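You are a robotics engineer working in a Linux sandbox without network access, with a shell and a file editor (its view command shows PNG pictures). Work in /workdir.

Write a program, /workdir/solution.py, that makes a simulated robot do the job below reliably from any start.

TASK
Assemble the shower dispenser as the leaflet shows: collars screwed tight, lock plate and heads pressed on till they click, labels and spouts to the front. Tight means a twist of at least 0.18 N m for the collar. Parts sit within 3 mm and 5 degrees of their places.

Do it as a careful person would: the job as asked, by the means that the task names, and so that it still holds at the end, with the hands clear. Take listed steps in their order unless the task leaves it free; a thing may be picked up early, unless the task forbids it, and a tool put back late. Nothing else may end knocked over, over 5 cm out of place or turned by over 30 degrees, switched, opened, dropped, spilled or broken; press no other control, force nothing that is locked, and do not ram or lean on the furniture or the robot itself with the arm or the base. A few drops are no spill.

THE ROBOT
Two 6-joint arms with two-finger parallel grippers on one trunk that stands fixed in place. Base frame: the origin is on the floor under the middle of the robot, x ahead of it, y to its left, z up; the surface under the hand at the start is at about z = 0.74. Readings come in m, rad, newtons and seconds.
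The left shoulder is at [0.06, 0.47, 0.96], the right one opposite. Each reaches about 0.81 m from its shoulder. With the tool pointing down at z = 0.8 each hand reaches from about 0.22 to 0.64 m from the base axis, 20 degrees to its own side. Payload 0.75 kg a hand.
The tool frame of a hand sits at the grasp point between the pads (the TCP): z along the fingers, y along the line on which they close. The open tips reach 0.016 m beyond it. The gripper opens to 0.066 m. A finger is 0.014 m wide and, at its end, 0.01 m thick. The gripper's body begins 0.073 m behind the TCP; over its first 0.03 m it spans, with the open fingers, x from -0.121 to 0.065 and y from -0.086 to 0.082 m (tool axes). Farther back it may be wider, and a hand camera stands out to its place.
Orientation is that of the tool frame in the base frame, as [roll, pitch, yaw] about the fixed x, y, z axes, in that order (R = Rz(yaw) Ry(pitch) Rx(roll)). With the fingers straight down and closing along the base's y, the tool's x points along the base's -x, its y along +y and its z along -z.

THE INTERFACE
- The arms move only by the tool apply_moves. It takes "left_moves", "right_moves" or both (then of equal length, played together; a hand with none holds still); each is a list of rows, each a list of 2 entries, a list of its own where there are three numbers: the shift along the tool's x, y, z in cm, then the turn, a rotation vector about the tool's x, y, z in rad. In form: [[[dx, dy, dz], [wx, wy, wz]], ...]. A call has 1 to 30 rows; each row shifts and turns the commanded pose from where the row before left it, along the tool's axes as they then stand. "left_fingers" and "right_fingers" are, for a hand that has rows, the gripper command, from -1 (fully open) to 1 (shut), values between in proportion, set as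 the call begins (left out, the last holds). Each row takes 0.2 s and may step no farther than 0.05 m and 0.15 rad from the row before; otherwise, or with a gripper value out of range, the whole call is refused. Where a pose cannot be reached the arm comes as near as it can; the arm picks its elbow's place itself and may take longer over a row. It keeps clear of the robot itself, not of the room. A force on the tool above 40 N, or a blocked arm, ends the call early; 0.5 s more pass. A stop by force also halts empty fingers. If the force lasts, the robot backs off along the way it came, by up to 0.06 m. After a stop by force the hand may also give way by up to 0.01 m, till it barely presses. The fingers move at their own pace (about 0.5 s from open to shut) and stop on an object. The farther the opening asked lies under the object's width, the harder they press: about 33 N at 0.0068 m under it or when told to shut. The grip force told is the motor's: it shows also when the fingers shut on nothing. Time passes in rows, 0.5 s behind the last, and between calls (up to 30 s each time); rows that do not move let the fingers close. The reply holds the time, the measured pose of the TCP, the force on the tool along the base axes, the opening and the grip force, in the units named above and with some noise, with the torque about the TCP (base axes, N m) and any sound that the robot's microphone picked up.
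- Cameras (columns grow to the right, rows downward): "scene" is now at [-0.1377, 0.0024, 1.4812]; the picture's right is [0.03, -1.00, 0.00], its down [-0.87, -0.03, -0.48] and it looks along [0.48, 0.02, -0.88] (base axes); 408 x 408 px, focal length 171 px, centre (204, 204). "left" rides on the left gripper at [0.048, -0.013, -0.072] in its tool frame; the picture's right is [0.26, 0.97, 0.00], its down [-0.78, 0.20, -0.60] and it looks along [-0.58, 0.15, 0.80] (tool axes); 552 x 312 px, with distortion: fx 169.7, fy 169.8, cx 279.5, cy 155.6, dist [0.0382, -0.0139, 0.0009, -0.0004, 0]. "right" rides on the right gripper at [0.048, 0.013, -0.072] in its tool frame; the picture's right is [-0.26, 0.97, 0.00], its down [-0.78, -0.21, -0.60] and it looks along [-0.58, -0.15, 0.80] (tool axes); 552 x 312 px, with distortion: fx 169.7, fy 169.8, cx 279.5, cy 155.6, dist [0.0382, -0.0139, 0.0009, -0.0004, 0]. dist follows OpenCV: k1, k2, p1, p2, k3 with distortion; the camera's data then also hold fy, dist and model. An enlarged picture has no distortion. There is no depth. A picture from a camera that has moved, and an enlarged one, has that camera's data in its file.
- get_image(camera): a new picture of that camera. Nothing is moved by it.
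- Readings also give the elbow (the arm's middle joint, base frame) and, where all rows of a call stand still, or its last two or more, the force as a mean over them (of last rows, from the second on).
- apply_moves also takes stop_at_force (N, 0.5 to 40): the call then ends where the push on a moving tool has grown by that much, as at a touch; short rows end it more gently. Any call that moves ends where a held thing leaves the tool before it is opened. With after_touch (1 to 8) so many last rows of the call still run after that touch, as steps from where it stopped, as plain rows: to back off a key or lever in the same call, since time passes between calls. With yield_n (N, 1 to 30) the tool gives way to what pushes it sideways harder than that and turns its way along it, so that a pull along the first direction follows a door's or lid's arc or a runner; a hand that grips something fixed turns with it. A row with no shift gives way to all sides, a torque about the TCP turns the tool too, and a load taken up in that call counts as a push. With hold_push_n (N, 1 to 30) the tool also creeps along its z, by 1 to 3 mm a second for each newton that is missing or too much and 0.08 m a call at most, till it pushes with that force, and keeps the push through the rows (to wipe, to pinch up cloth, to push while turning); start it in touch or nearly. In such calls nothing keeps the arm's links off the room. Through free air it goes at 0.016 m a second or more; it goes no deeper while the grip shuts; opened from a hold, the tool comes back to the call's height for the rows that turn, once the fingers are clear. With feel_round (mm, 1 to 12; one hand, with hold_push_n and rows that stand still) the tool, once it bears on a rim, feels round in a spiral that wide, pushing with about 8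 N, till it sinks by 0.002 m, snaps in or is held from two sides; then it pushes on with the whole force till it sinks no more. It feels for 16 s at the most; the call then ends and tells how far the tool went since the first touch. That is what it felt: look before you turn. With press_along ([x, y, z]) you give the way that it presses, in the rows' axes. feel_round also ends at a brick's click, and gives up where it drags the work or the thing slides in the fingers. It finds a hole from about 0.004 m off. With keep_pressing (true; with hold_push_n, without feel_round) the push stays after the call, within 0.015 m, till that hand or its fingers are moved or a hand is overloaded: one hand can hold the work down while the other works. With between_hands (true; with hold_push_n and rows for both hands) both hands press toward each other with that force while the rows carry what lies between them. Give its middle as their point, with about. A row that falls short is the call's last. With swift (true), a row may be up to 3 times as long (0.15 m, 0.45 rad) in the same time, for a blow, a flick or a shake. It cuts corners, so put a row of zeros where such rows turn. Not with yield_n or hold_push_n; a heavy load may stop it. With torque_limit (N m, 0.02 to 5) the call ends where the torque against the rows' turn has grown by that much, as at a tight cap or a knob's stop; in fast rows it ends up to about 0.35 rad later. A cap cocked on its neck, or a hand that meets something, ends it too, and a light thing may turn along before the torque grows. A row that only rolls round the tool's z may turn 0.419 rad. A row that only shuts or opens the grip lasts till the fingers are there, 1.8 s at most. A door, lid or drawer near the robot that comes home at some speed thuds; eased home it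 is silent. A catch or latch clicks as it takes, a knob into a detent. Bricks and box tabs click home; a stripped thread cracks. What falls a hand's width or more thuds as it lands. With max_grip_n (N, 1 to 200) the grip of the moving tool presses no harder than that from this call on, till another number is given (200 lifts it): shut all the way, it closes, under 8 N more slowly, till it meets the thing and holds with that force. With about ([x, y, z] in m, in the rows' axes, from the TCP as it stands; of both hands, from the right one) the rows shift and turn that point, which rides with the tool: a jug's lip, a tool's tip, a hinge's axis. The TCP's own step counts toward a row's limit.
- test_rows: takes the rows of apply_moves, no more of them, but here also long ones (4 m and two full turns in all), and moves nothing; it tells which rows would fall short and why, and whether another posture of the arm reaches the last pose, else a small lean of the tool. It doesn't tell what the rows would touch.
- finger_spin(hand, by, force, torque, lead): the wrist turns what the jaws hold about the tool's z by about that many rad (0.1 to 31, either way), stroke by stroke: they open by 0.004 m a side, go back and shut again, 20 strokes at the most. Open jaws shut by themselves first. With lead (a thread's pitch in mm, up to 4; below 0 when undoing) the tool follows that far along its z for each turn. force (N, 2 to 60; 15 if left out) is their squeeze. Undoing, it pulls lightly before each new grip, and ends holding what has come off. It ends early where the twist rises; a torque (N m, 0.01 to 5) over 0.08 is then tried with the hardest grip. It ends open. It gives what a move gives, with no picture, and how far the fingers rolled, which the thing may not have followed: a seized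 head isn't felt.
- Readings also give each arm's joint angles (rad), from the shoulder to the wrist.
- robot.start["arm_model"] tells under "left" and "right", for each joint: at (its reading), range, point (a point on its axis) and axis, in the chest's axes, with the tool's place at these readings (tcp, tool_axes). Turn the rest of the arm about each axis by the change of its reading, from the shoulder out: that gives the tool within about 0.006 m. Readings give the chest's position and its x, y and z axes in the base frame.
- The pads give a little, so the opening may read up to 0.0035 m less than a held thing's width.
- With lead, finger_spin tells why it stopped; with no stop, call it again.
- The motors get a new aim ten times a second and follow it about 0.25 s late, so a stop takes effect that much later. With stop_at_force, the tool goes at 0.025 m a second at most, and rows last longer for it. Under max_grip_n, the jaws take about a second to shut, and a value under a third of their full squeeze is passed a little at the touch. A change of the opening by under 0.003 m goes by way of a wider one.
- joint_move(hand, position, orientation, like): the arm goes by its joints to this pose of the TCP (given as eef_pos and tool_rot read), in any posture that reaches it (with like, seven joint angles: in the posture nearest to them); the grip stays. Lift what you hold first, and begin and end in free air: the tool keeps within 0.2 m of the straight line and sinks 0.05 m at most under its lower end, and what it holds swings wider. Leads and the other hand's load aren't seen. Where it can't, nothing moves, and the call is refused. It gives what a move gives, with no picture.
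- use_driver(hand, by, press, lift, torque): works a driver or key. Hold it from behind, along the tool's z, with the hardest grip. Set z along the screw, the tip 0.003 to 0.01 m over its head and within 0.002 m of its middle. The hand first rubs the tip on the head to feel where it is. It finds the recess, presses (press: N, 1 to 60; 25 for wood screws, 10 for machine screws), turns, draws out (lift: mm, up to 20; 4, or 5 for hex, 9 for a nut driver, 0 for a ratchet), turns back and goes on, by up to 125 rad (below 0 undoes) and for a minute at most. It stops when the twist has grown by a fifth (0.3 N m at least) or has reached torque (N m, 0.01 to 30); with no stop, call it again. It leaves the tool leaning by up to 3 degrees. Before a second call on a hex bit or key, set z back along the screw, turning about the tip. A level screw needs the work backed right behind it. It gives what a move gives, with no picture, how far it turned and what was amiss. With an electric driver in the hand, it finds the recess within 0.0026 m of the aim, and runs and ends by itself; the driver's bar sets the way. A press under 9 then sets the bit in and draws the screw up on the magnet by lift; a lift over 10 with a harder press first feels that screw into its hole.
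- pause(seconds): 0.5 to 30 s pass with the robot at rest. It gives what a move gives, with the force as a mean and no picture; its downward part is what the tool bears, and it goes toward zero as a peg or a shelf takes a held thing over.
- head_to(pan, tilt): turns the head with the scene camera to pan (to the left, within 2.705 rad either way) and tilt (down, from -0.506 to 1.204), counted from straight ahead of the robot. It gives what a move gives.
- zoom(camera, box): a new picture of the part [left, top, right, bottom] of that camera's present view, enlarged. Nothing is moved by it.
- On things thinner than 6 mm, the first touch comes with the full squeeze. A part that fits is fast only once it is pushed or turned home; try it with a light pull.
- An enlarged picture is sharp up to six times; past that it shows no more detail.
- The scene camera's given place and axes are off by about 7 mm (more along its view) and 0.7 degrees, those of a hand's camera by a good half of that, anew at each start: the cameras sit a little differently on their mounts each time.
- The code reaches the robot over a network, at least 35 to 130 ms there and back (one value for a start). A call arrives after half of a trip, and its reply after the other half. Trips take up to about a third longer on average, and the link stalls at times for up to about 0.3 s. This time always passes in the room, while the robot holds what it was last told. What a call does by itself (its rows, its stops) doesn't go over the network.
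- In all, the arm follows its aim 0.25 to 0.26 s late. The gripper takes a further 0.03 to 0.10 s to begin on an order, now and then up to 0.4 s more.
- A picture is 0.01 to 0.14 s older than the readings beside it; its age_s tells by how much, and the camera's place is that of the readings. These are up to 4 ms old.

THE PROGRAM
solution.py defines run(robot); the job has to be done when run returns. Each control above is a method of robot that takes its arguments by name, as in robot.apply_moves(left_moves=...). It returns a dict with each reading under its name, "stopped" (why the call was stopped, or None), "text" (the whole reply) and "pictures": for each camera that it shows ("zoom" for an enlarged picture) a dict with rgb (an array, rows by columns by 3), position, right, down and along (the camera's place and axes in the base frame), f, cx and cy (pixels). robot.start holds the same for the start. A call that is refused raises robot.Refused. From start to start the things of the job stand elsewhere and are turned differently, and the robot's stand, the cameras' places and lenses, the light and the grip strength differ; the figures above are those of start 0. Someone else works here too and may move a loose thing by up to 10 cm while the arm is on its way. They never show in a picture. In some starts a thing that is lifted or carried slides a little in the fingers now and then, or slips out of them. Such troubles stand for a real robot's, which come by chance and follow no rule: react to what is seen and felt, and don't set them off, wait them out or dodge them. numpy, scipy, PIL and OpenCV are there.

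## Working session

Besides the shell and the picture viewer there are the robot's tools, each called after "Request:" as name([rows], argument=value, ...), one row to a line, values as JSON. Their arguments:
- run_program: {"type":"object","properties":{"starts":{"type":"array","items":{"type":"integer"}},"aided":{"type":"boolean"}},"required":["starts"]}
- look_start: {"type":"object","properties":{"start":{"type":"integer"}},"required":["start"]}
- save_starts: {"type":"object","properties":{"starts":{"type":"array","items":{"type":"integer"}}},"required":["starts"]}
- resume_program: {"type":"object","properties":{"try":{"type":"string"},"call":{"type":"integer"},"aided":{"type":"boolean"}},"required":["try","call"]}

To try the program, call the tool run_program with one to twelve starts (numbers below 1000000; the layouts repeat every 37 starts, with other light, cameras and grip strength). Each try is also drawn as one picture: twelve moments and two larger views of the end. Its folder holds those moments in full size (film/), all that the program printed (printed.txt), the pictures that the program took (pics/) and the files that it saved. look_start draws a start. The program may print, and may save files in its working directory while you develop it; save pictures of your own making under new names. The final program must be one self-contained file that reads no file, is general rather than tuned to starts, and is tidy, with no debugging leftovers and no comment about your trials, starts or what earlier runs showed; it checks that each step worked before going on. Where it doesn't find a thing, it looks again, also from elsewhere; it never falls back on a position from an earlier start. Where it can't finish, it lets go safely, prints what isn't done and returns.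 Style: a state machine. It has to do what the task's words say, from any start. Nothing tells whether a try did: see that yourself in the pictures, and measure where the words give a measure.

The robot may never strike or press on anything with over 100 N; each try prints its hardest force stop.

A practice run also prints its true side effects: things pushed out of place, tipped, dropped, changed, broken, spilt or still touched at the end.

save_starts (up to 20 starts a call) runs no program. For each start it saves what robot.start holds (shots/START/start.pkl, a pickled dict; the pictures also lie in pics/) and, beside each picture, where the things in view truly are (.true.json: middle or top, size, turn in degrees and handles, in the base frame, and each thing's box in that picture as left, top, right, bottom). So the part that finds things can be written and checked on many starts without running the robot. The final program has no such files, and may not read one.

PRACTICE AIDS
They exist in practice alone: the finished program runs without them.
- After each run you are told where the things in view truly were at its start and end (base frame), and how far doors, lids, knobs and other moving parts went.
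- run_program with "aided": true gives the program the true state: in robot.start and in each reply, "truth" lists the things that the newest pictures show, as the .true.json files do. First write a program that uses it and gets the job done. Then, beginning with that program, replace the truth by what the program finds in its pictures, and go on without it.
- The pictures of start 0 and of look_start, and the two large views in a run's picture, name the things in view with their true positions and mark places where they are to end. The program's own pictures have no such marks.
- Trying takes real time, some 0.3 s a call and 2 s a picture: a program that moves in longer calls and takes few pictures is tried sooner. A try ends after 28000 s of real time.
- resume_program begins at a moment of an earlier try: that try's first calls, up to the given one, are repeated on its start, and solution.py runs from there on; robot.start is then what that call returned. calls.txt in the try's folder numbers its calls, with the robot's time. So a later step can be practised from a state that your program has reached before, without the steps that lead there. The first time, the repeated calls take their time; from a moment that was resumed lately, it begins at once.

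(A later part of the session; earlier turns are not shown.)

```bash
cd /workdir; cat src/i_skills.py
```

```text
# ---------------------------------------------------------------- what the hands do


def load_of(world, arm):
    return next((thing for thing in world.things if thing.parent is arm.tool), None)


def travel(world, arm, q, width=None):
    """Takes the tool, and what it holds, over all that is in the way to a posture."""
    load = load_of(world, arm)
    path = Room(world.bodies(but=load)).route(arm, q, load)
    if path is None:
        raise Trouble('no free way for the %s hand' % arm.side)
    path = np.vstack([arm.q, path])
    steps = offset(forward(path[:-1])[0], forward(path[1:])[0])
    way = np.r_[0, np.cumsum(np.maximum(length(steps[:, :3]) / (30 * MM), length(steps[:, 3:]) / 0.13))]
    stops = np.linspace(0, way[-1], int(way[-1]) + 2)[1:]
    path = np.transpose([np.interp(stops, way, joint) for joint in path.T])
    for leg in np.array_split(path, len(path) // 10 + 1):
        if not arm.follow(leg, width):
            raise Trouble('the %s arm was stopped on its way' % arm.side)


def park(world, arms):
    for arm in arms:
        if not arm.parked:
            travel(world, arm, arm.parking)


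def bring(world, arm, goal, width=None):
    """Travels to a pose of the tool with the other arm out of the way. An arm that has not yet been seen
    against the board goes by way of a look at the bracket."""
    park(world, [other for other in world.arms if other is not arm])
    if not len(arm.drift.postures):
        get_bearings(world, arm)
    if not Room(world.bodies(but=load_of(world, arm))).admits(arm, goal, arm.width if width is None else width):
        raise Trouble('the %s hand cannot get there' % arm.side)
    travel(world, arm, arm.posture(goal)[0], width)


def get_bearings(world, arm):
    """Looks at the board and the bracket from high above, from another place at each attempt."""
    places = (0, 50, 0.07, 0.12, 0.23), (0, 20, 0.12, 0.2, 0.25), (-15, 70, 0.03, 0.16, 0.22)
    tilt, yaw, x, y, z = places[arm.attempts % len(places)]
    arm.attempts += 1
    goal = frame(turn(-arm.sign * yaw * DEG * Z) @ DOWN, (x, arm.sign * y, z)) @ spin(Y, tilt * DEG)
    for _ in range(30):
        if arm.posture(goal)[1] < 0.3:
            goal = frame(p=0.01 * unit((arm.mount[:3, 3] - goal[:3, 3]) * (1, 1, 0))) @ goal
    travel(world, arm, arm.posture(goal)[0], OPEN)
    if not (arm.calibrated or world.calibrate(arm)):
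        raise Trouble('the %s camera does not make out the fingers' % arm.side)
    world.look(arm)


def examine(world, arm, thing):
    """Looks at a part; where it is not as expected, seeks it close by, or turned in its seat. A head off its peg
    has to match closely, as it looks much the same tipped on its nose. Tells whether the part has stayed put."""
    before = thing.pose
    views = world.look(arm, [thing])
    if thing.seat:
        if thing.credit < GOOD:
            turned = on_holder(thing, views, world.bodies(but=thing) + arm.fingers, thing.seat.pose)
            thing.credit, thing.local = likeliest([turned, (thing.credit, thing.local)])
        return thing.credit > 0.2
    if thing.credit < (0.8 if thing.kind is HEAD and thing.pose[2, 3] < PEG_TOP * MM / 2 else GOOD):
        world.find(thing, views, thing.kind.centre(before), 0.13, (thing.credit, thing.local))
        if thing.found and apart(thing.kind, thing.pose, before) > 4 * MM:
            world.look(arm, [thing])
    thing.found = thing.sure = thing.credit > FAIR
    if not thing.found:
        world.phantoms.append(thing.kind.centre(before))
    return thing.found and apart(thing.kind, thing.pose, before) < 8 * MM


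def grasp(world, move):
    """Goes to a part and grips it. Tells whether the part was still where the move expected it."""
    arm, thing, back = move.arm, move.thing, move.thing.kind.grasps.back
    move.find_way_out(world, move.taking())
    bring(world, arm, move.taking(back), move.opening)
    if not (examine(world, arm, thing) and move.has_room(world)):
        return False
    arm.settle(move.taking(back), across=2 * MM, height=5 * MM, angle=1.5 * DEG)
    arm.glide(move.taking(14 * MM))
    if not (examine(world, arm, thing) and move.has_room(world)):
        arm.glide(frame(p=(back - 14 * MM) * move.outward) @ arm.pose())
        return False
    arm.settle(move.taking(14 * MM), height=4 * MM)
    arm.glide(move.taking())
    if -arm.miss(move.taking())[0] @ move.outward > 5 * MM:
        raise Trouble('the fingers have met something beside the %s' % thing.name)
    arm.settle(move.taking(), across=1.2 * MM, tries=3)
    if not arm.grip(move.width, length(rotvec(move.righting[:3, :3]))):
        raise Trouble('the %s did not come into the fingers' % thing.name)
    return True


def pick_up(world, move):
    """Takes the gripped part as riding with the tool, centred between the pads, and lifts it free."""
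    thing, skew = move.thing, lean(move.righting) / DEG / 4
    move.origin = Spot(thing.pose, rise_from(Room(world.bodies(but=thing)), thing))
    thing.attach(move.arm.tool)
    thing.local = move.righting @ thing.local
    thing.local = shift(y=-(thing.local @ move.grasp @ inv(move.righting))[1, 3]) @ thing.local
    tilt = (0.7, 0.7) if thing.kind is HEAD else (1.5, 2.5)
    thing.doubt = thing.slipping(spread(*vec(1.5, 0.7, 1.5, *tilt, 1.5) + skew))
    lift(world, move.arm, thing)


def lift(world, arm, thing):
    arm.glide(shift(z=rise_from(Room(world.bodies(but=thing)), thing)) @ arm.pose())


def watch(world, move, points=None):
    """Looks at the held part, and at the part that it is to go on. One that has moved far in the fingers is sought."""
    arm, thing = move.arm, move.thing
    views = world.look(arm, [thing] + [move.seat.on] * isinstance(move.seat.on, Thing), points)
    if thing.credit < POOR:
        merit, pose = likeliest(twisted(thing, views, world.bodies(but=thing) + arm.fingers))
        if merit > GOOD:
            thing.credit, thing.local, thing.doubt = merit, pose, thing.slipping(SLID / 4)
        elif isinstance(move.seat, Seat):
            raise Trouble('the %s is not to be made out in the fingers' % thing.name)


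def peek(world, move):
    """Looks aslant at a pump's stem, as a head hides it from straight above, and then goes over it if it can."""
    arm, seat = move.arm, move.seat
    stem = carry(seat.pose, around(5, (-6, 2, 10)))
    asides = np.vstack([around(radius, (0,), 12) for radius in (30, 50)])
    tools = frame(p=asides) @ move.placing(seat.stations[0, 0])
    sights = unit((tools @ arm.camera.local)[:, :3, 3] - stem.mean(0))
    costs = Room(world.bodies(but=move.thing)).strain(arm, tools, move.width) + 20 * length(asides)
    costs += 3 * ramp(length(sights[:, :2]), 0.45, 0)
    costs += [10 * hidden(arm, tool, stem, riders=[move.thing]) for tool in tools]
    if costs.min() < NEVER:
        bring(world, arm, tools[costs.argmin()])
        world.look(arm, [seat.on], carry(seat.pose, around(14, (-18, 10))))
        return arm.glide(move.placing(seat.stations[0, 0]))
    return False


def aim(world, move, station, aside=np.zeros(3)):
    """Holds the part at a station over its seat, looking and correcting till it is centred."""
    arm, thing, seat = move.arm, move.thing, move.seat
    height, level = seat.stations[station]
    across, angle = (0.6 * MM, min(0.8 * DEG, 0.8 * MM / thing.kind.bounds[1, 1])) if station else (1.5 * MM, 1.2 * DEG)
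    for _ in range(4):
        closely = station and thing.kind is not HEAD
        shown = around(thing.kind.bounds[1, 0] / MM, (level / MM,), 4) if closely else thing.kind.hull
        watch(world, move, np.vstack([carry(thing.pose, shown), seat.pose[:3, 3] + (level + height - 8 * MM) * Z]))
        if not move.can_land(world):
            raise Trouble('the %s has shifted too far in the fingers' % thing.name)
        goal, point = frame(p=aside) @ move.placing(height), carry(thing.local, (0, 0, level))
        away, askew = arm.miss(goal, point)
        if length(away[:2]) < across and length(askew) < 1.2 * angle:
            return
        slight = length(away[:2]) < 3 * across and length(askew) < 2 * DEG
        if arm.settle(goal, point, 0.8 * across, 2 * MM, angle) and slight:
            return
    if length(arm.miss(goal, point)[0][:2]) > 3 * MM:
        raise Trouble('the %s cannot be brought over its place' % thing.name)


def deliver(world, move):
    if not (move.seat in world.steps[-1] and peek(world, move)):
        bring(world, move.arm, move.placing(move.seat.stations[0, 0]))
    for station, (height, _) in enumerate(move.seat.stations):
        if station:
            move.arm.glide(move.placing(height))
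            if move.height() > height + 7 * MM:
                raise Trouble('something is in the way of the %s' % move.thing.name)
        aim(world, move, station)


def sink(move, aside=np.zeros(3)):
    """Lowers the part in short steps till it rests or is caught. Gives how far above its seat it has stayed."""
    arm, rest = move.arm, move.seat.rest
    beyond = 0 if move.thing.kind is PLATE else 4 * MM
    height, stalls = move.height(), 0
    while stalls < 2 and height > rest - beyond + 1.5 * MM:
        goal = max(height - (8 if height > rest + 12 * MM else 6) * MM - 2 * MM * stalls, rest - beyond)
        arm.glide(frame(p=aside) @ move.placing(goal), touch=True)
        height, before = move.height(), height
        stalls = (2 if height < rest + 2 * MM else stalls + 1) if before - height < 0.5 * (before - goal) else 0
    return height


def insert(world, move):
    """Lowers the part into its seat, and presses a head on once it is seen to be there. Where it catches on the way
    or a head does not click, lifts it, aims afresh and tries again; a bottle or a pump that binds again near its
    seat is left to slide home."""
    arm, thing, seat = move.arm, move.thing, move.seat
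    aside, clicks, snaps = np.zeros(3), arm.clicks, thing.kind is HEAD
    for attempt in range(5):
        if sink(move, aside) > seat.rest + 4 * MM and snaps and attempt:
            arm.feel()
        enough = seat.rest + (11 if attempt and thing.kind in (BOTTLE, PUMP) else 4) * MM
        down = move.height() < enough + 1 * MM
        if snaps or not down:
            thing.doubt = thing.doubt + thing.slipping(WRENCHED / (9 if thing.kind in (HEAD, COLLAR) else 2))
        if down and arm.clicks == clicks:
            watch(world, move)
            beside, above, askew = seat.misfit(thing)
            down = above < enough and askew < 10 * DEG and not (snaps and beside > 3.5 * MM)
            if down and snaps:
                arm.press(MOST_FORCE)
                down = attempt > 1
        if down or arm.clicks > clicks:
            thing.fast = snaps and arm.clicks > clicks
            return
        aside = min(attempt, 2) * 0.5 * MM * vec(np.cos(2.4 * attempt), np.sin(2.4 * attempt), 0)
        arm.glide(shift(z=seat.stations[1, 0] - move.height()) @ arm.pose())
        aim(world, move, 1, aside)
    raise Trouble('the %s does not go into its place' % thing.name)


def back_off(world, move):
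    move.arm.open(move.opening)
    move.find_way_out(world, move.arm.pose())
    move.arm.glide(frame(p=move.thing.kind.grasps.back * move.outward) @ move.arm.pose())


def let_go(world, move):
    move.thing.attach(None)
    move.thing.doubt = spread(1, 1, 1.5, 1, 1, 1)
    if move.thing.fast:
        move.seat.fill(move.thing)
    back_off(world, move)


def withdraw(world, arm):
    """After a mishap: takes a hand out from among the parts, with its load if it still has one."""
    load = load_of(world, arm)
    if load and arm.width < 2.5 * MM:
        load.attach(None)
        load.found = load.sure = False
        arm.held_width, load = 0.0, None
    if load:
        load.doubt = load.slipping(WRENCHED)
        lift(world, arm, load)
    else:
        if arm.shut and arm.width > 2 * MM:
            arm.open(arm.width + 14 * MM)
        room, tool = Room(world.bodies()), arm.pose()
        if room.hand_gaps(arm, tool[None], arm.q[None], vec(arm.width))[0].min() < 15 * MM:
            arm.glide(frame(p=45 * MM * unit(Z - tool[:3, 1] * tool[2, 1])) @ tool)


# ---------------------------------------------------------------- pressing parts home, turning spouts to the front

MOST_FORCE, LEVELLING_FORCE = 32, 24


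def fingertips(seat, yaws, tilts):
    """Poses of the tool that have the tips of the fingers, or their lower edges, on top of a seat's part."""
    top = frame(p=carry(seat.part.pose, seat.kind.bounds[1] * Z)) @ spin(Z, heading(seat.pose) + yaws)
    return top @ frame(DOWN) @ spin(Y, tilts) @ shift(5 * MM * np.sign(tilts), 0, -16 * MM)


def press_home(world, seat):
    """Presses on the top of the plate or a head with the fingertips, which also sets a head level. The part is fast
    if it clicks or is seen to be down. Each further try goes about it in another way."""
    thing, room = seat.part, Room(world.bodies(but=seat.part))
    width, step = (52 * MM, 180) if thing.kind is PLATE else (6 * MM, 30)
    turns = np.array(list(product(range(0, 360, step), fan(30, 10)))) * DEG
    tools = fingertips(seat, *turns.T)
    costs = np.array([room.strain(arm, tools, width) + room.strain(arm, shift(z=50 * MM) @ tools, width)
                      + 0.5 * arm.parked for arm in world.arms])
    costs += 4 * np.abs(turns[:, 1]) + thing.presses * RANDOM.random(costs.shape)
    a, k = np.unravel_index(costs.argmin(), costs.shape)
    arm, thing.presses = world.arms[a], thing.presses + 1
    if costs[a, k] >= NEVER:
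        raise Trouble('no hand can press on the %s' % seat.name)
    bring(world, arm, shift(z=50 * MM) @ tools[k], width)
    if thing.fast and not examine(world, arm, thing):
        seat.empty()
        raise Trouble('the %s is gone' % seat.name)
    clicks = arm.clicks
    for height, lower in ((50, 8), (8, -1)):
        if lower < 0 or not thing.fast:
            world.look(arm, [thing])
        arm.settle(shift(z=height * MM) @ fingertips(seat, *turns[k]), (0, 0, 16 * MM), 1.5 * MM, 3 * MM)
        arm.glide(shift(z=lower * MM) @ fingertips(seat, *turns[k]), touch=lower < 0)
    thing.doubt, thing.level = spread(0.5, 0.5, 0.5 if thing.fast else 2, 1, 1, 1.5), True
    thing.fast |= arm.clicks > clicks or arm.press(LEVELLING_FORCE if thing.fast else MOST_FORCE)
    arm.glide(shift(z=45 * MM) @ arm.pose())
    world.look(arm, [thing])
    thing.fast |= seat.holds(thing) and thing.credit > GOOD and seat.misfit(thing)[1] < 0.9 * MM


def swivel(world, seat):
    head = seat.part
    move = Options(world, head).direct(seat)
    if move.cost >= NEVER or not grasp(world, move):
        raise Trouble('the %s cannot be gripped' % seat.name)
    arm, axis = move.arm, frame(p=head.pose[:3, 3])
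    turning = spin(Z, -seat.yaw())
    arm.glide(axis @ turning @ inv(axis) @ arm.pose(), touch=True)
    head.local, head.doubt, head.level = head.local @ turning, spread(0.5, 0.5, 0.5, 1, 1, 5), False
    back_off(world, move)
    examine(world, arm, head)


# ---------------------------------------------------------------- screwing a collar tight

PITCH = 3.2 * MM
TIGHT = 0.31
COLLAR_OPENING = 45 * MM
BACK = shift(z=-38 * MM)


def collar_grasp(collar, angles, tilt):
    return frame(p=collar.pose[:3, 3] + 11 * MM * Z) @ spin(Z, angles) @ frame(DOWN) @ spin(Y, tilt) @ shift(z=-8 * MM)


def plan_stroke(world, collar, at_hand):
    """The arm, the tool's tilt and its first and last angle about the collar that make the longest clockwise turn."""
    room, angles, options = Room(world.bodies(but=collar)), -np.arange(0, 720, 6) * DEG, []
    for arm, tilt in product(world.arms, vec(0, 6, -6, 12, -12, 20, -20, 30, -30) * DEG):
        tools = collar_grasp(collar, angles, tilt)
        q, play = arm.posture(tools)
        free = (room.strain(arm, tools, COLLAR_OPENING) < NEVER) & (play > 0.17) & (arm.posture(tools @ BACK)[1] > 0.08)
        breaks = np.flatnonzero(np.r_[True, ~(free[1:] & free[:-1]) | (np.abs(np.diff(q, axis=0)).max(1) > 0.25), True])
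        k = np.diff(breaks).argmax()
        first, last = angles[breaks[k]], angles[breaks[k + 1] - 1]
        ease = min(np.median(play[breaks[k]:breaks[k + 1]]), 0.5)
        tried = collar.mishaps.get((arm, tilt), 0)
        merit = first - last - 6 * abs(tilt) + 4 * ease + 0.8 * (arm is at_hand) - 2 * tried
        if first - last > 0.6:
            options.append((merit, arm, tilt, first, last))
    if not options:
        raise Trouble('no hand can turn the collar')
    return max(options, key=lambda option: option[0])[1:]


def screw(arm, collar, tilt, first, angles, push=4 * MM, wait=0):
    """Takes the tool round the collar's axis through some angles, following the thread with a light push."""
    tools = shift(z=(angles - first) * PITCH / (2 * np.pi) - push) @ collar_grasp(collar, angles, tilt)
    if not arm.follow(arm.posture(tools)[0], touch=True, wait=wait):
        raise Trouble('the %s hand was stopped at the collar' % arm.side)
    return angles[-1]


def stroke(arm, seat, tilt, first, last):
    """Turns the held collar: briskly while it is well above its seat, then step by step, feeling the twist, and
    by little steps where that rises. Tells whether it has come tight, and the angle reached."""
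    collar, angle, strong = seat.part, first, 0
    brisk = max(last, first - (seat.misfit(collar)[1] - 1.5 * MM) * 2 * np.pi / PITCH)
    if brisk < first - 0.2:
        angle = screw(arm, collar, tilt, first, np.arange(first - 0.13, brisk - 0.07, -0.13))
    while angle > last + 0.03 and arm.width > arm.held_width - 2 * MM:
        near = arm.twist > 0.14
        angle = screw(arm, collar, tilt, first, vec(angle - (0.04 if near else 0.12)), wait=2 * near)
        strong += arm.twist > 0.7 * TIGHT
        if arm.twist > (1 if near else 1.3) * TIGHT or strong > 5:
            return True, angle
    return False, angle


def swing(arm, collar, tilt, start, end):
    """Takes the open fingers round the collar."""
    angles = np.linspace(start, end, int(abs(end - start) / 0.14) + 2)
    if not arm.follow(arm.posture(collar_grasp(collar, angles, tilt))[0]):
        raise Trouble('the %s hand was stopped beside the collar' % arm.side)


def tighten(world, seat, at_hand):
    """Screws the collar down stroke by stroke, with a look before each grip; where it binds above its seat, turns it
    back."""
    collar, bottle = seat.part, seat.on
    arm, tilt, first, last = plan_stroke(world, collar, at_hand)
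    collar.mishaps[arm, tilt] = collar.mishaps.get((arm, tilt), 0) + 1
    bring(world, arm, collar_grasp(collar, first, tilt) @ BACK, COLLAR_OPENING)
    world.look(arm, [collar, bottle])
    arm.settle(collar_grasp(collar, first, tilt) @ BACK, across=2 * MM, height=4 * MM, angle=1.5 * DEG)
    arm.glide(collar_grasp(collar, first, tilt))
    turned, tight = 0.0, False
    while not tight and turned < 4.5 * 2 * np.pi:
        world.look(arm, [collar, bottle])
        if not seat.holds(collar):
            break
        arm.settle(collar_grasp(collar, first, tilt), across=0.8 * MM)
        if not arm.grip(32 * MM):
            raise Trouble('the collar did not come into the fingers')
        height = arm.pose()[2, 3]
        tight, angle = stroke(arm, seat, tilt, first, last)
        turned += first - angle
        collar.local = shift(z=arm.pose()[2, 3] - height) @ collar.local
        collar.doubt = spread(0.7, 0.7, 1.5, 1, 1, 1)
        arm.open(COLLAR_OPENING)
        if not tight:
            swing(arm, collar, tilt, angle, first)
    world.look(arm, [collar, bottle])
    if tight and seat.misfit(collar)[1] > 2.5 * MM:
        swing(arm, collar, tilt, angle, last)
        arm.grip(32 * MM)
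        screw(arm, collar, tilt, last, np.arange(last, first, 0.1), 0.0)
        arm.open(COLLAR_OPENING)
        tight, collar.doubt = False, JOLTED
    collar.fast = tight
    arm.glide(arm.pose() @ BACK)
```

```bash
cd /workdir; cat src/f_things.py; cat src/e_models.py
```

```text
# ---------------------------------------------------------------- the loose parts, and how to find one in pictures


def ramp(value, low, high):
    return np.clip((value - low) / (high - low), 0, 1)


def tint(view, colour):
    """How much each pixel has one of the parts' colours, judged against the colour of the board's mat."""
    if colour not in view.maps:
        r, g, b = np.moveaxis(np.log(view.smooth + 6) - np.log(view.mat + 6).astype(np.float32), 2, 0)
        pale = ramp(np.hypot(r - g - 0.15, b - g + 0.1), 0.4, 0.25)
        view.maps[colour] = {
            'green': lambda: ramp(2 * g - r - b, 0.25, 0.6) * ramp(g - r, 0.05, 0.2),
            'blue': lambda: ramp(b - r, 0.4, 0.65) * ramp(b - g, 0.1, 0.25),
            'orange': lambda: ramp(r - b, 0.9, 1.25) * ramp(r, -0.3, 0.1) * ramp(r - g, 0.95, 0.8),
            'white': lambda: ramp(r + g + b, 0.3, 1.2) * pale,
            'black': lambda: ramp(r + g + b, -0.3, -1.3) * pale}[colour]().astype(np.float32)
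    return view.maps[colour]


def tinted_edges(view, colour, blur):
    if (colour, blur) not in view.maps:
        own = cv2.GaussianBlur(grain(tint(view, colour), 0.12), (0, 0), blur) * max(1.0, blur / 1.5)
        view.maps[colour, blur] = 0.6 * view.edges(blur) + 0.4 * own
    return view.maps[colour, blur]


def ground(P):
    """The height of the board or the table under each point."""
    (x0, y0, x1, y1), x, y = BOARD * MM, P[..., 0], P[..., 1]
    return np.where((x > x0) & (x < x1) & (y > y0) & (y < y1), 0, TABLE_Z * MM)


def fan(most, step):
    return np.arange(-most, most + 1, step)


def around(radius, heights, count=6, phase=0.0):
    angles = phase + np.arange(count) * 2 * np.pi / count
    return np.array([(radius * np.cos(a), radius * np.sin(a), z) for z in heights for a in angles]) * MM


class Kind:
    """A kind of part. Its core is a few points that show its colour; rests are the ways it can lie (turns about
    x and then y, in degrees), stands those in which it can be set down; homes are the holders it may be in; it
    looks the same after a turn by its period."""

    def __init__(self, name, shape, core, rests, stands, period, homes=()):
        self.name, self.shape, self.core, self.period = name, shape, core, period
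        self.rests, self.stands = (spin(Y, np.array(turns)[:, 1] * DEG) @ spin(X, np.array(turns)[:, 0] * DEG)
                                   for turns in (rests, stands))
        self.homes = [shift(*vec(*place) * MM) for place in homes]
        self.hull = shape.hull
        self.skin = np.vstack([self.hull[::len(self.hull) // 16 + 1], shape.table[::len(shape.table) // 40, :3]])
        self.bounds = np.array([self.hull.min(0), self.hull.max(0)])
        self.middle = self.bounds.mean(0)
        self.radius = length(self.hull - self.middle).max()

    def grounded(self, poses):
        P = carry(poses, self.hull)
        return shift(z=(ground(P) - P[..., 2]).max(-1)) @ poses

    def centre(self, poses):
        return poses[..., :3, :3] @ self.middle + poses[..., :3, 3]

    def turned(self, poses, rotvecs):
        """Poses turned about the part's middle."""
        return nudged(poses @ shift(*self.middle), np.concatenate([0 * rotvecs, rotvecs], -1)) @ shift(*-self.middle)


BOTTLE = Kind('bottle', bottle_shape(), np.vstack([around(28, (7, 85), 4, np.pi / 4), around(9, (99,), 3)]),
              [(0, 0)] * 3 + [(90, 0)] * 3 + [(a, b) for a in (15, 35, 50, 65, 78) for b in (-15, 0, 15)],
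              [(0, 0), (90, 0), (-90, 0), (0, 90), (0, -90)], np.pi / 2)
PUMP = Kind('pump', pump_shape(), np.vstack([around(7, (1,), 4), around(0, (-20, -8, 10, 16, 26), 1)]),
            [(96, 0), (83, 0), (60, 0), (40, 0)], [(96, 0)], 0, [(RACK_X, y, RACK_TOP) for y in RACK_YS])
COLLAR = Kind('collar', collar_shape(), around(12, (14,), 8),
              [(0, 0)] * 3 + [(180, 0), (90, 0), (25, 0)], [(0, 0), (90, 0)], 0, [(-5, y, 0) for y in COLLAR_YS])
PLATE = Kind('plate', plate_shape(),
             np.array([(x, y, 4) for x in (-15, 15) for y in (-110, -90, -32, 32, 90, 110)]) * MM,
             [(0, 0), (0, 0), (4, 0), (9, 0), (0, 18)], [(0, 0)], np.pi, [PLATE_REST])
HEAD = Kind('head', head_shape(),
            np.vstack([around(8, (16,), 5), np.array([(x, 0, 17) for x in (-18, -26, -34)]) * MM]),
            [(0, 0), (0, -21), (93, -12), (-93, -12)] * 2
            + [(20, -10), (-20, -10), (0, 30), (50, -20), (-50, -20), (180, 0), (90, 40), (-90, 40), (0, 90)],
            [(0, 0), (90, -12), (-90, -12)], 2 * np.pi, [(PEG_X, y, PEG_TOP) for y in PEG_YS])


PLAY = spread(0.7, 0.7, 0.4, 0.3, 0.3, 1)
SLID, WRENCHED = spread(4, 0.5, 4, 1.5, 4, 1.5), spread(3, 0.5, 3, 2, 10, 2)


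class Thing(Body):
    def __init__(self, kind, colour):
        super().__init__(kind.shape, kind.homes[len(kind.homes) // 2] if kind.homes else np.eye(4))
        self.kind, self.colour = kind, colour
        self.name = colour + ' ' + kind.name if kind is BOTTLE else kind.name
        self.found = self.sure = self.fast = self.level = False
        self.seat = None
        self.doubt = spread(20, 20, 20, 20, 20, 20)
        self.credit, self.presses = 0.0, 0
        self.faces = np.zeros(4)
        self.mishaps, self.eyes, self.visits = {}, [], []

    @property
    def centre(self):
        return self.kind.centre(self.pose)

    @property
    def held(self):
        return self.parent is not None and self.seat is None

    @property
    def placed(self):
        return self.seat is not None and self.seat.done

    def stirs(self, focus):
        """Whether work on some parts may move this one. In its place, only work on its own bottle does."""
        if self in focus or not self.placed:
            return True
        return not self.fast and any(part.rides(self if self.kind is BOTTLE else self.seat.on) for part in focus)

    def prior(self):
        """Where the part is expected on what carries it, and how closely. In a seat it only stirs within the play."""
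        if self.placed:
            away = offset(self.seat.middle(), self.local)
            share = 2 / max(np.sqrt(away @ np.linalg.solve(PLAY, away)), 2.1)
            return nudged(self.seat.middle(), share * away), 0.9 * self.doubt + 0.1 * PLAY
        return self.resting(self.doubt + spread(0.3, 0.1 if self.held else 0.3, 0.3, 0.3, 0.4, 0.3))

    def slipping(self, doubt):
        """A doubt about how a held part has slid and turned between the pads, as one about its own origin."""
        lever = np.eye(6)
        lever[:3, 3:] = np.cross(np.eye(3), self.local[:3, 3] - 8 * MM * Z).T
        return lever @ doubt @ lever.T

    def resting(self, doubt):
        """The pose and a doubt about it; a small part that seems nearly to stand on the ground or a holder does so."""
        if self.parent is None and self.kind in (HEAD, COLLAR) and lean(self.local) < 7 * DEG:
            pose = self.kind.turned(self.local, np.cross(self.local[:3, 2], Z))
            homes = [home[2, 3] for home in self.kind.homes if length(offset(home, pose)[:2]) < 4 * MM]
            gap = min((floor - pose[2, 3] for floor in homes + [ground(pose[:3, 3])]), key=abs)
            if abs(gap) < 4 * MM:
                free = np.diag([1, 1, 0, 0, 0, 1])
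                return shift(z=gap) @ pose, free @ doubt @ free + spread(0.2, 0.2, 0.4, 0.4, 0.4, 0.2)
        return self.local, doubt

    def labelled(self):
        """Whether it is known which side has the label, if any; the part's axes are turned to have it in front."""
        if self.kind is not BOTTLE:
            return True
        k = self.faces.argmax()
        second, best = np.sort(self.faces)[-2:]
        if best >= 0 and best > 3 * second:
            self.local, self.faces = self.local @ spin(Z, k * np.pi / 2), np.roll(self.faces, -k)
            return True
        if best != 0:
            self.faces = np.zeros(4)
        return False


class Clues:
    """What one view tells of a part within some distance of a point: how far off the known bodies are at each
    pixel, where the part's colour stands out, and the rays through those pixels that no known body accounts for."""

    def __init__(self, view, thing, blockers, near, within):
        self.view, self.thing = view, thing
        self.eye = view.camera.pose[:3, 3]
        v, u = np.mgrid[1:view.rgb.shape[0]:3, 1:view.rgb.shape[1]:3]
        rays = view.rays(np.c_[u.ravel(), v.ravel()])
        far = ranges(blockers, self.eye, rays).reshape(u.shape).astype(np.float32)
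        self.far = cv2.erode(far, np.ones((3, 3))) + 8 * MM
        way = (self.eye[2] - 10 * MM) / np.maximum(-rays[:, 2], 0.05)
        close = length((self.eye + rays * way[:, None] - near)[:, :2]) < within
        colour = tint(view, thing.colour)[v, u]
        size = thing.kind.radius * view.f[0] / length(self.eye - near) / 3
        self.colour = np.clip(1.4 * (colour - 0.9 * cv2.GaussianBlur(colour, (0, 0), min(size, 30))), 0, 1)
        self.rays = rays[close & (self.far.ravel() > way) & (self.colour.ravel() > 0.35)]
        self.some = RANDOM.permutation(self.rays)[:30].astype(np.float32)

    def shown(self, Q):
        uv = self.view.pixels(Q)
        return uv, self.view.holds(uv) & (length(Q) < sample(self.far, (uv - 1) / 3))

    def guesses(self, count):
        """Resting poses that put some point of the part's core on one of the rays."""
        kind = self.thing.kind
        rays = RANDOM.choice(self.rays, count)
        rest = spin(Z, RANDOM.uniform(-np.pi, np.pi, count)) @ RANDOM.choice(kind.rests, count)
        anchor = (rest[:, :3, :3] @ RANDOM.choice(kind.core, count)[..., None])[..., 0]
        height = anchor[:, 2] - (rest[:, 2, :3] @ kind.hull.T).min(1)
        spots = np.zeros((count, 3))
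        for _ in range(2):
            spots = self.eye + rays * ((height + ground(spots) - self.eye[2]) / np.minimum(rays[:, 2], -0.05))[:, None]
        return kind.grounded(frame(p=spots - anchor) @ rest)

    def colouring(self, local):
        """How far the part has its colour at each pose (in the camera's axes); a bottle also has to cover the rays."""
        kind = self.thing.kind
        uv, shown = self.shown(carry(local, kind.core.astype(np.float32)))
        merit = 0.35 * dot(sample(self.colour, (uv - 1) / 3), shown) / (shown.sum(1) + 1.5)
        if kind is BOTTLE:
            rays = np.moveaxis(self.some @ self.view.camera.pose[:3, :3] @ local[:, :3, :3], 2, 0) + 1e-9
            low, high = ((bound - inv(local)[:, :3, 3]).T[..., None] / rays for bound in kind.bounds)
            merit += 0.4 * np.sum(np.minimum(low, high).max(0) < np.maximum(low, high).min(0), 1) / (len(self.some) + 1)
        return merit

    def edging(self, local, blur):
        """How well the picture's edges run along the part's at each pose."""
        shape, view = self.thing.shape, self.view
        P, T, facing, _ = shape.outline(inv(local)[:, :3, 3], np.linspace(0, len(shape.table) - 1, 90).astype(int))
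        uv, shown = self.shown(carry(local, P))
        ways = doubled(view.pixels(carry(local, P + 0.5 * MM * T)) - uv)
        pixels = blur * view.f[0] / np.median(length(local[:, :3, 3]))
        edges = tinted_edges(view, self.thing.colour, float(np.clip(round(2 * pixels) / 2, 1, 6)))
        shown &= facing
        return dot(dot(sample(edges, uv), ways), shown) / (0.7 * shown.sum(1) + 0.3 * facing.sum(1) + 3)


def likeness(clues, poses, blur=None):
    """A quick measure of how well each of many poses fits the pictures: by colour, and with a blur (m) by edges."""
    total, weights = np.zeros((2, len(poses)))
    for clue in clues:
        local = (inv(clue.view.camera.pose) @ poses).astype(np.float32)
        middle = clue.thing.kind.centre(local)
        weight = clue.view.holds(clue.view.pixels(middle), 10) * clue.view.f[0] / length(middle)
        some = np.flatnonzero(weight)
        if len(some):
            edging = clue.edging(local[some], blur) if blur else 0
            total[some] += weight[some] * (clue.colouring(local[some]) + edging)
        weights += weight
    return total / (weights + 0.05 * weights.max() + 1e-9)


def refine(thing, views, blockers, covariance, search=False):
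    """Fits a part to the pictures from its present pose, and tells how well they bear it out (0 to 1)."""
    start, blockers = thing.local, blockers + [thing]
    if search:
        seek(views, [thing], blockers, thing, covariance)
    thing.doubt = fit(views, [thing], blockers, {thing: (start, covariance)})[thing]
    return credit(thing, views, blockers)


def relocate(mover, views, blockers, covariance):
    """Tries a pose farther off for a body with all that rides on it, and keeps it if it fits clearly better."""
    start, group = mover.local, [body for body in blockers if body.rides(mover)]
    before = support(views, group, blockers)[0]
    if before < 0.8:
        seek(views[-1:], group, blockers, mover, covariance)
        fit(views, group, blockers, {mover: (start, covariance)})
        if support(views, group, blockers)[0] > before + 0.06:
            return True
    mover.local = start
    return False


def credit(thing, views, blockers):
    """How well the pictures bear a part out at its pose, by its edges, its colour and how much of it shows."""
    others = [body for body in blockers if body is not thing]
    share, count = support(views, [thing], others + [thing], evenly=True)
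    whole = sum(trace.count for trace in trace_all(views, [thing], [thing]))
    core = carry(thing.pose, thing.kind.core)
    colour = np.concatenate([sample(tint(view, thing.colour), view.project(core[view.sees(core, others)]))
                             for view in views])
    coloured, shown = ramp(colour.sum() / (len(colour) + 0.5), 0.1, 0.6), min(1, 2.2 * count / (whole + 20))
    return share * (0.7 + 0.3 * coloured) * shown ** 0.5


def intrusion(poses, points, bodies):
    """How deep some points of a part would reach into one of the bodies, at each of its poses."""
    depths = [-body.shape.outside(carry(inv(body.pose) @ poses, points)).min(-1) for body in bodies]
    return np.max(depths + [np.zeros(poses.shape[:-2])], 0)


def sift(thing, views, clues, poses, blockers, grounded):
    """Improves the likeliest of many poses of a part, on the ground or off it. Gives a few, each with its credit."""
    kind, solid = thing.kind, blockers if grounded else []
    poses = poses[np.argsort(-likeness(clues, poses) - 0.12 * RANDOM.random(len(poses)))[:2000]]

    def vary(poses):
        steps = RANDOM.standard_normal((len(poses), 6)) * size
        steps[:, 3:] *= 1.2 / kind.radius
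        steps[:, 3:5] *= RANDOM.random((len(poses), 1)) < 0.4
        poses = frame(p=steps[:, :3]) @ kind.turned(poses, steps[:, 3:])
        return kind.grounded(poses) if grounded else poses

    for size, keep in ((5, 80), (3.5, 50), (2.5, 30), (1.8, 20), (1.2, 14), (0.8, 10)):
        size *= np.sqrt(kind.radius / 0.06) * MM
        poses = poses[intrusion(poses, np.vstack([kind.core, kind.middle]), solid) < 1 * MM]
        if not len(poses):
            return []
        poses = climb(lambda trials: likeness(clues, trials, 0.6 * size), poses, vary, keep, 20)
    results, tried, before = [], [], (thing.local, thing.doubt)
    for pose in poses[np.argsort(-likeness(clues, poses, 0.6 * size))]:
        if len(tried) < 4 and not any(apart(kind, pose, other) < 2 * MM for other in tried):
            tried.append(pose)
            thing.local = pose
            merit = refine(thing, showing(views, thing.centre), blockers, spread(4, 4, 1, 3, 3, 6))
            merit *= 1 - 0.6 * (intrusion(thing.local, np.vstack([kind.core, kind.middle]), solid) > 1 * MM)
            merit *= 1 - 0.3 * ramp(intrusion(thing.local, kind.shape.table[:, :3], solid), 2 * MM, 5 * MM)
            results.append((merit, thing.local))
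    thing.local, thing.doubt = before
    return results


def hunt(thing, views, blockers, near, within):
    """Seeks a part lying on the ground within some distance of a point."""
    clues = [Clues(view, thing, blockers, near, within) for view in views]
    most = max(len(clue.rays) for clue in clues)
    if most < 2:
        return []
    clues = [clue for clue in clues if len(clue.rays) > 0.1 * most]
    poses = np.concatenate([clue.guesses(int(5000 * len(clue.rays) / most)) for clue in clues])
    return sift(thing, views, clues, poses, blockers, True)


def perched(thing, views, blockers, seat):
    """Seeks a part that has stayed askew on top of its seat."""
    clues = [Clues(view, thing, blockers, seat[:3, 3], 0.1) for view in showing(views, seat[:3, 3])]
    poses = shift(z=8 * MM) @ seat @ spin(Z, RANDOM.uniform(-np.pi, np.pi, 5000))
    tilt = np.arctan(0.4 * 44 * MM / max(thing.kind.radius, 44 * MM)) / DEG
    poses = nudged(poses, scatter(spread(3, 3, 4, tilt, tilt, 1), len(poses)))
    results = sift(thing, views, clues, poses, blockers, False)
    return [(0.9 * merit, pose) for merit, pose in results if -2 * MM < pose[2, 3] - seat[2, 3] < 25 * MM]


def twisted(thing, views, blockers):
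    """Seeks a held part that has turned or slid far between the pads. Gives poses on the tool with their credit."""
    tool, held, pinch, results, n = thing.parent, thing.local, shift(z=8 * MM), [], 2000
    thing.attach(None)
    clues = [Clues(view, thing, blockers, thing.centre, 1) for view in views]
    for angle in fan(105, 30) * DEG:
        turns = nudged(pinch @ spin(Y, RANDOM.normal(angle, 15 * DEG, n)), scatter(SLID, n))
        poses = tool.pose @ turns @ inv(pinch) @ held @ spin(Z, RANDOM.normal(0, 0.35 * (thing.kind is HEAD), n))
        results += sift(thing, views, clues, poses, blockers, False)
    thing.attach(tool)
    return [(merit, inv(tool.pose) @ pose) for merit, pose in results]


def showing(views, point):
    return [view for view in views if view.holds(view.project(point), -20)] or views[:1]


def aligned(kind, pose, like):
    """Of the poses in which a part looks the same, the one nearest to another."""
    R = pose[:3, :3].T @ like[:3, :3]
    angle = np.arctan2(R[1, 0] - R[0, 1], R[0, 0] + R[1, 1])
    return pose @ spin(Z, angle - wrap(angle, kind.period) if kind.period else angle)


def apart(kind, A, B):
    """How far a part's farthest corner lies between two poses."""
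    return length(carry(aligned(kind, A, B), kind.hull) - carry(B, kind.hull)).max()


def on_holder(thing, views, blockers, home):
    """The credit and the pose of a part if it is in a holder, turned as fits best."""
    before, views = (thing.local, thing.doubt), showing(views, home[:3, 3])
    if thing.kind is HEAD:
        poses = home @ spin(Z, np.arange(0, 360, 5) * DEG)
        clues = [Clues(view, thing, blockers, home[:3, 3], 0.1) for view in views]
        home = poses[likeness(clues, poses, 1.2 * MM).argmax()]
    thing.local = inv(thing.base) @ home
    result = refine(thing, views, blockers, spread(1, 1, 0.5, 1, 1, 3), search=True), thing.local
    thing.local, thing.doubt = before
    return result
# ---------------------------------------------------------------- what things look like (mm)
# The board's frame has its origin on the board under the bracket's middle; the dispenser's front faces -x.

BOARD = vec(-85, -390, 225, 390)
TABLE_Z = -10
POCKETS = {'green': 64, 'blue': 0, 'orange': -64}
POST_Y, POST_TOP = 108, 101
FLOOR, RIM, NECK_TOP = 8, 31.8, 106
RACK_X, RACK_YS, RACK_TOP = 170, (180, 240, 300), 94
PEG_X, PEG_YS, PEG_TOP = 160, (-215, -275, -335), 12
COLLAR_YS = (-195, -255, -315)
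PLATE_REST = (165, -30, 14)


def board_shape():
    s = Shape(2.5)
    x0, y0, x1, y1 = BOARD + vec(6, 6, -6, -6)
    s.loop([(x0, y0, 0), (x1, y0, 0), (x1, y1, 0), (x0, y1, 0)])
    s.box((*BOARD[:2], TABLE_Z), (*BOARD[2:], -2), edges='')
    s.box((RACK_X - 25, 145.5, RACK_TOP - 7.3), (RACK_X + 25, 334.5, RACK_TOP), edges='tb')
    for y in (145.5, 327.3):
        s.box((RACK_X - 25, y, 0), (RACK_X + 25, y + 7.2, RACK_TOP - 7.3), edges='v')
    for y in (-100, 40):
        s.box((130, y - 5, 0), (200, y + 5, PLATE_REST[2]), edges='tv')
    for y in PEG_YS:
        s.drum(PEG_X, y, 8.6, 0, PEG_TOP, edges='tv')
        s.drum(PEG_X, y, 3.5, PEG_TOP, 20, edges='')
    return s


def bracket_shape():
    s = Shape(2.0)
    s.box((-34.1, -119.3, 0), (34.1, 119.3, 7.8), edges='t')
    s.box((-28.5, -93.5, FLOOR), (28.5, 93.5, RIM), edges='tv')
    for y in POCKETS.values():
        s.loop([(-26, y - 26, RIM), (26, y - 26, RIM), (26, y + 26, RIM), (-26, y + 26, RIM)])
    for y in (-POST_Y, POST_Y):
        s.drum(0, y, 5.8, FLOOR, POST_TOP, edges='tv')
        s.drum(0, y, 2.9, POST_TOP, 108, edges='v')
        s.drum(0, y, 2.9, 108, 112, top=1.3, edges='tv')
    return s


def shelf_shape():
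    """The robot's own base plate, in the base frame."""
    s = Shape(6.0)
    s.line((177, -450, 835), (177, 450, 835))
    s.box((-100, -750, 790), (177, 750, 835), edges='')
    return s


def leaflet_shape():
    s = Shape(5.0)
    foot, slope = vec(-96, 0, 0), vec(134, 0, 265)
    front = unit(np.cross(slope, Y))
    for share in (0, 0.47, 0.9, 1):
        s.line(foot + share * slope - 205 * Y, foot + share * slope + 205 * Y, front, front)
    for y in (-210, -100, 0, 100, 210):
        s.line(foot + y * Y, foot + 0.9 * slope + y * Y, front, front)
    s.solid([corner + y * Y for corner in (foot, foot + slope, -foot) for y in (-210, 210)])
    return s


def bottle_shape():
    s = Shape(2.0)
    s.box((-25, -25, 0), (25, 25, 92), radius=3.9)
    s.drum(0, 0, 12, 92, NECK_TOP, edges='tv')
    s.ring(0, 0, NECK_TOP, 8.4, out=-1)
    return s


def pump_shape():
    s = Shape(1.0)
    s.drum(0, 0, 11.5, 0, 1.9, edges='tb')
    s.drum(0, 0, 5.95, 1.9, 19, edges='tv')
    s.drum(0, 0, 3.8, 19, 30.1, edges='tv')
    s.drum(0, 0, 3.8, 30.1, 32, edges='t', top=2.7)
    s.drum(0, 0, 7.5, -26.5, 0, edges='bv')
    s.drum(0, 0, 2.5, -88, -26.5, edges='bv')
    return s


def collar_shape():
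    s = Shape(1.0)
    s.drum(0, 0, 15.95, 0, 16)
    s.ring(0, 0, 13, 15.95)
    s.ring(0, 0, 16, 6.7, out=-1)
    return s


def plate_shape():
    s = Shape(1.5)
    s.box((-23, -119, 0), (23, 119, 5))
    for y, r in [(y, 17.15) for y in POCKETS.values()] + [(-POST_Y, 3.3), (POST_Y, 3.3)]:
        s.ring(0, y, 5, r, out=-1)
    return s


def head_shape():
    s = Shape(1.0, dark=True)
    s.drum(0, 0, 12.28, 10, 21, radius=1.7, edges='tv')
    s.ring(0, 0, 10, 12.28, -1)
    s.drum(0, 0, 7.74, 0, 10, edges='bv')
    s.ring(0, 0, 0, 3.9, -1, -1)
    s.box((-39.6, -4.06, 13), (-10, 4.06, 19.45), radius=0.3)
    return s


def finger_shape(side):
    """In the tool's axes, from the plane of the finger's pad."""
    s = Shape(1.0)
    inner, back, flank = -side * Y, unit(vec(0, 50 * side, 16.1)), unit(vec(50, 0, 12.1))
    for k in (-1, 1):
        s.line((5.55 * k, 0.42 * side, 16), (14.73 * k, 3.0 * side, -25), inner, flank * (k, 1, 1))
        s.line((5.55 * k, 1.85 * side, 16), (14.73 * k, 18.1 * side, -25), back, flank * (k, 1, 1))
        s.line((0, 1.6 * side, -2.75), (5.36 * k, 3.0 * side, -25), inner, inner)
    s.line((-5.55, 0.42 * side, 16), (5.55, 0.42 * side, 16), inner, Z)
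    sections = ((5.55, 0.42, 1.85, 16), (16.7, 3.6, 21.7, -34), (30, 3.6, 50, -75))
    for pair in (sections[:2], sections[1:]):
        s.solid([(k * x, side * y, z) for x, *ys, z in pair for y in ys for k in (-1, 1)])
    return s
```

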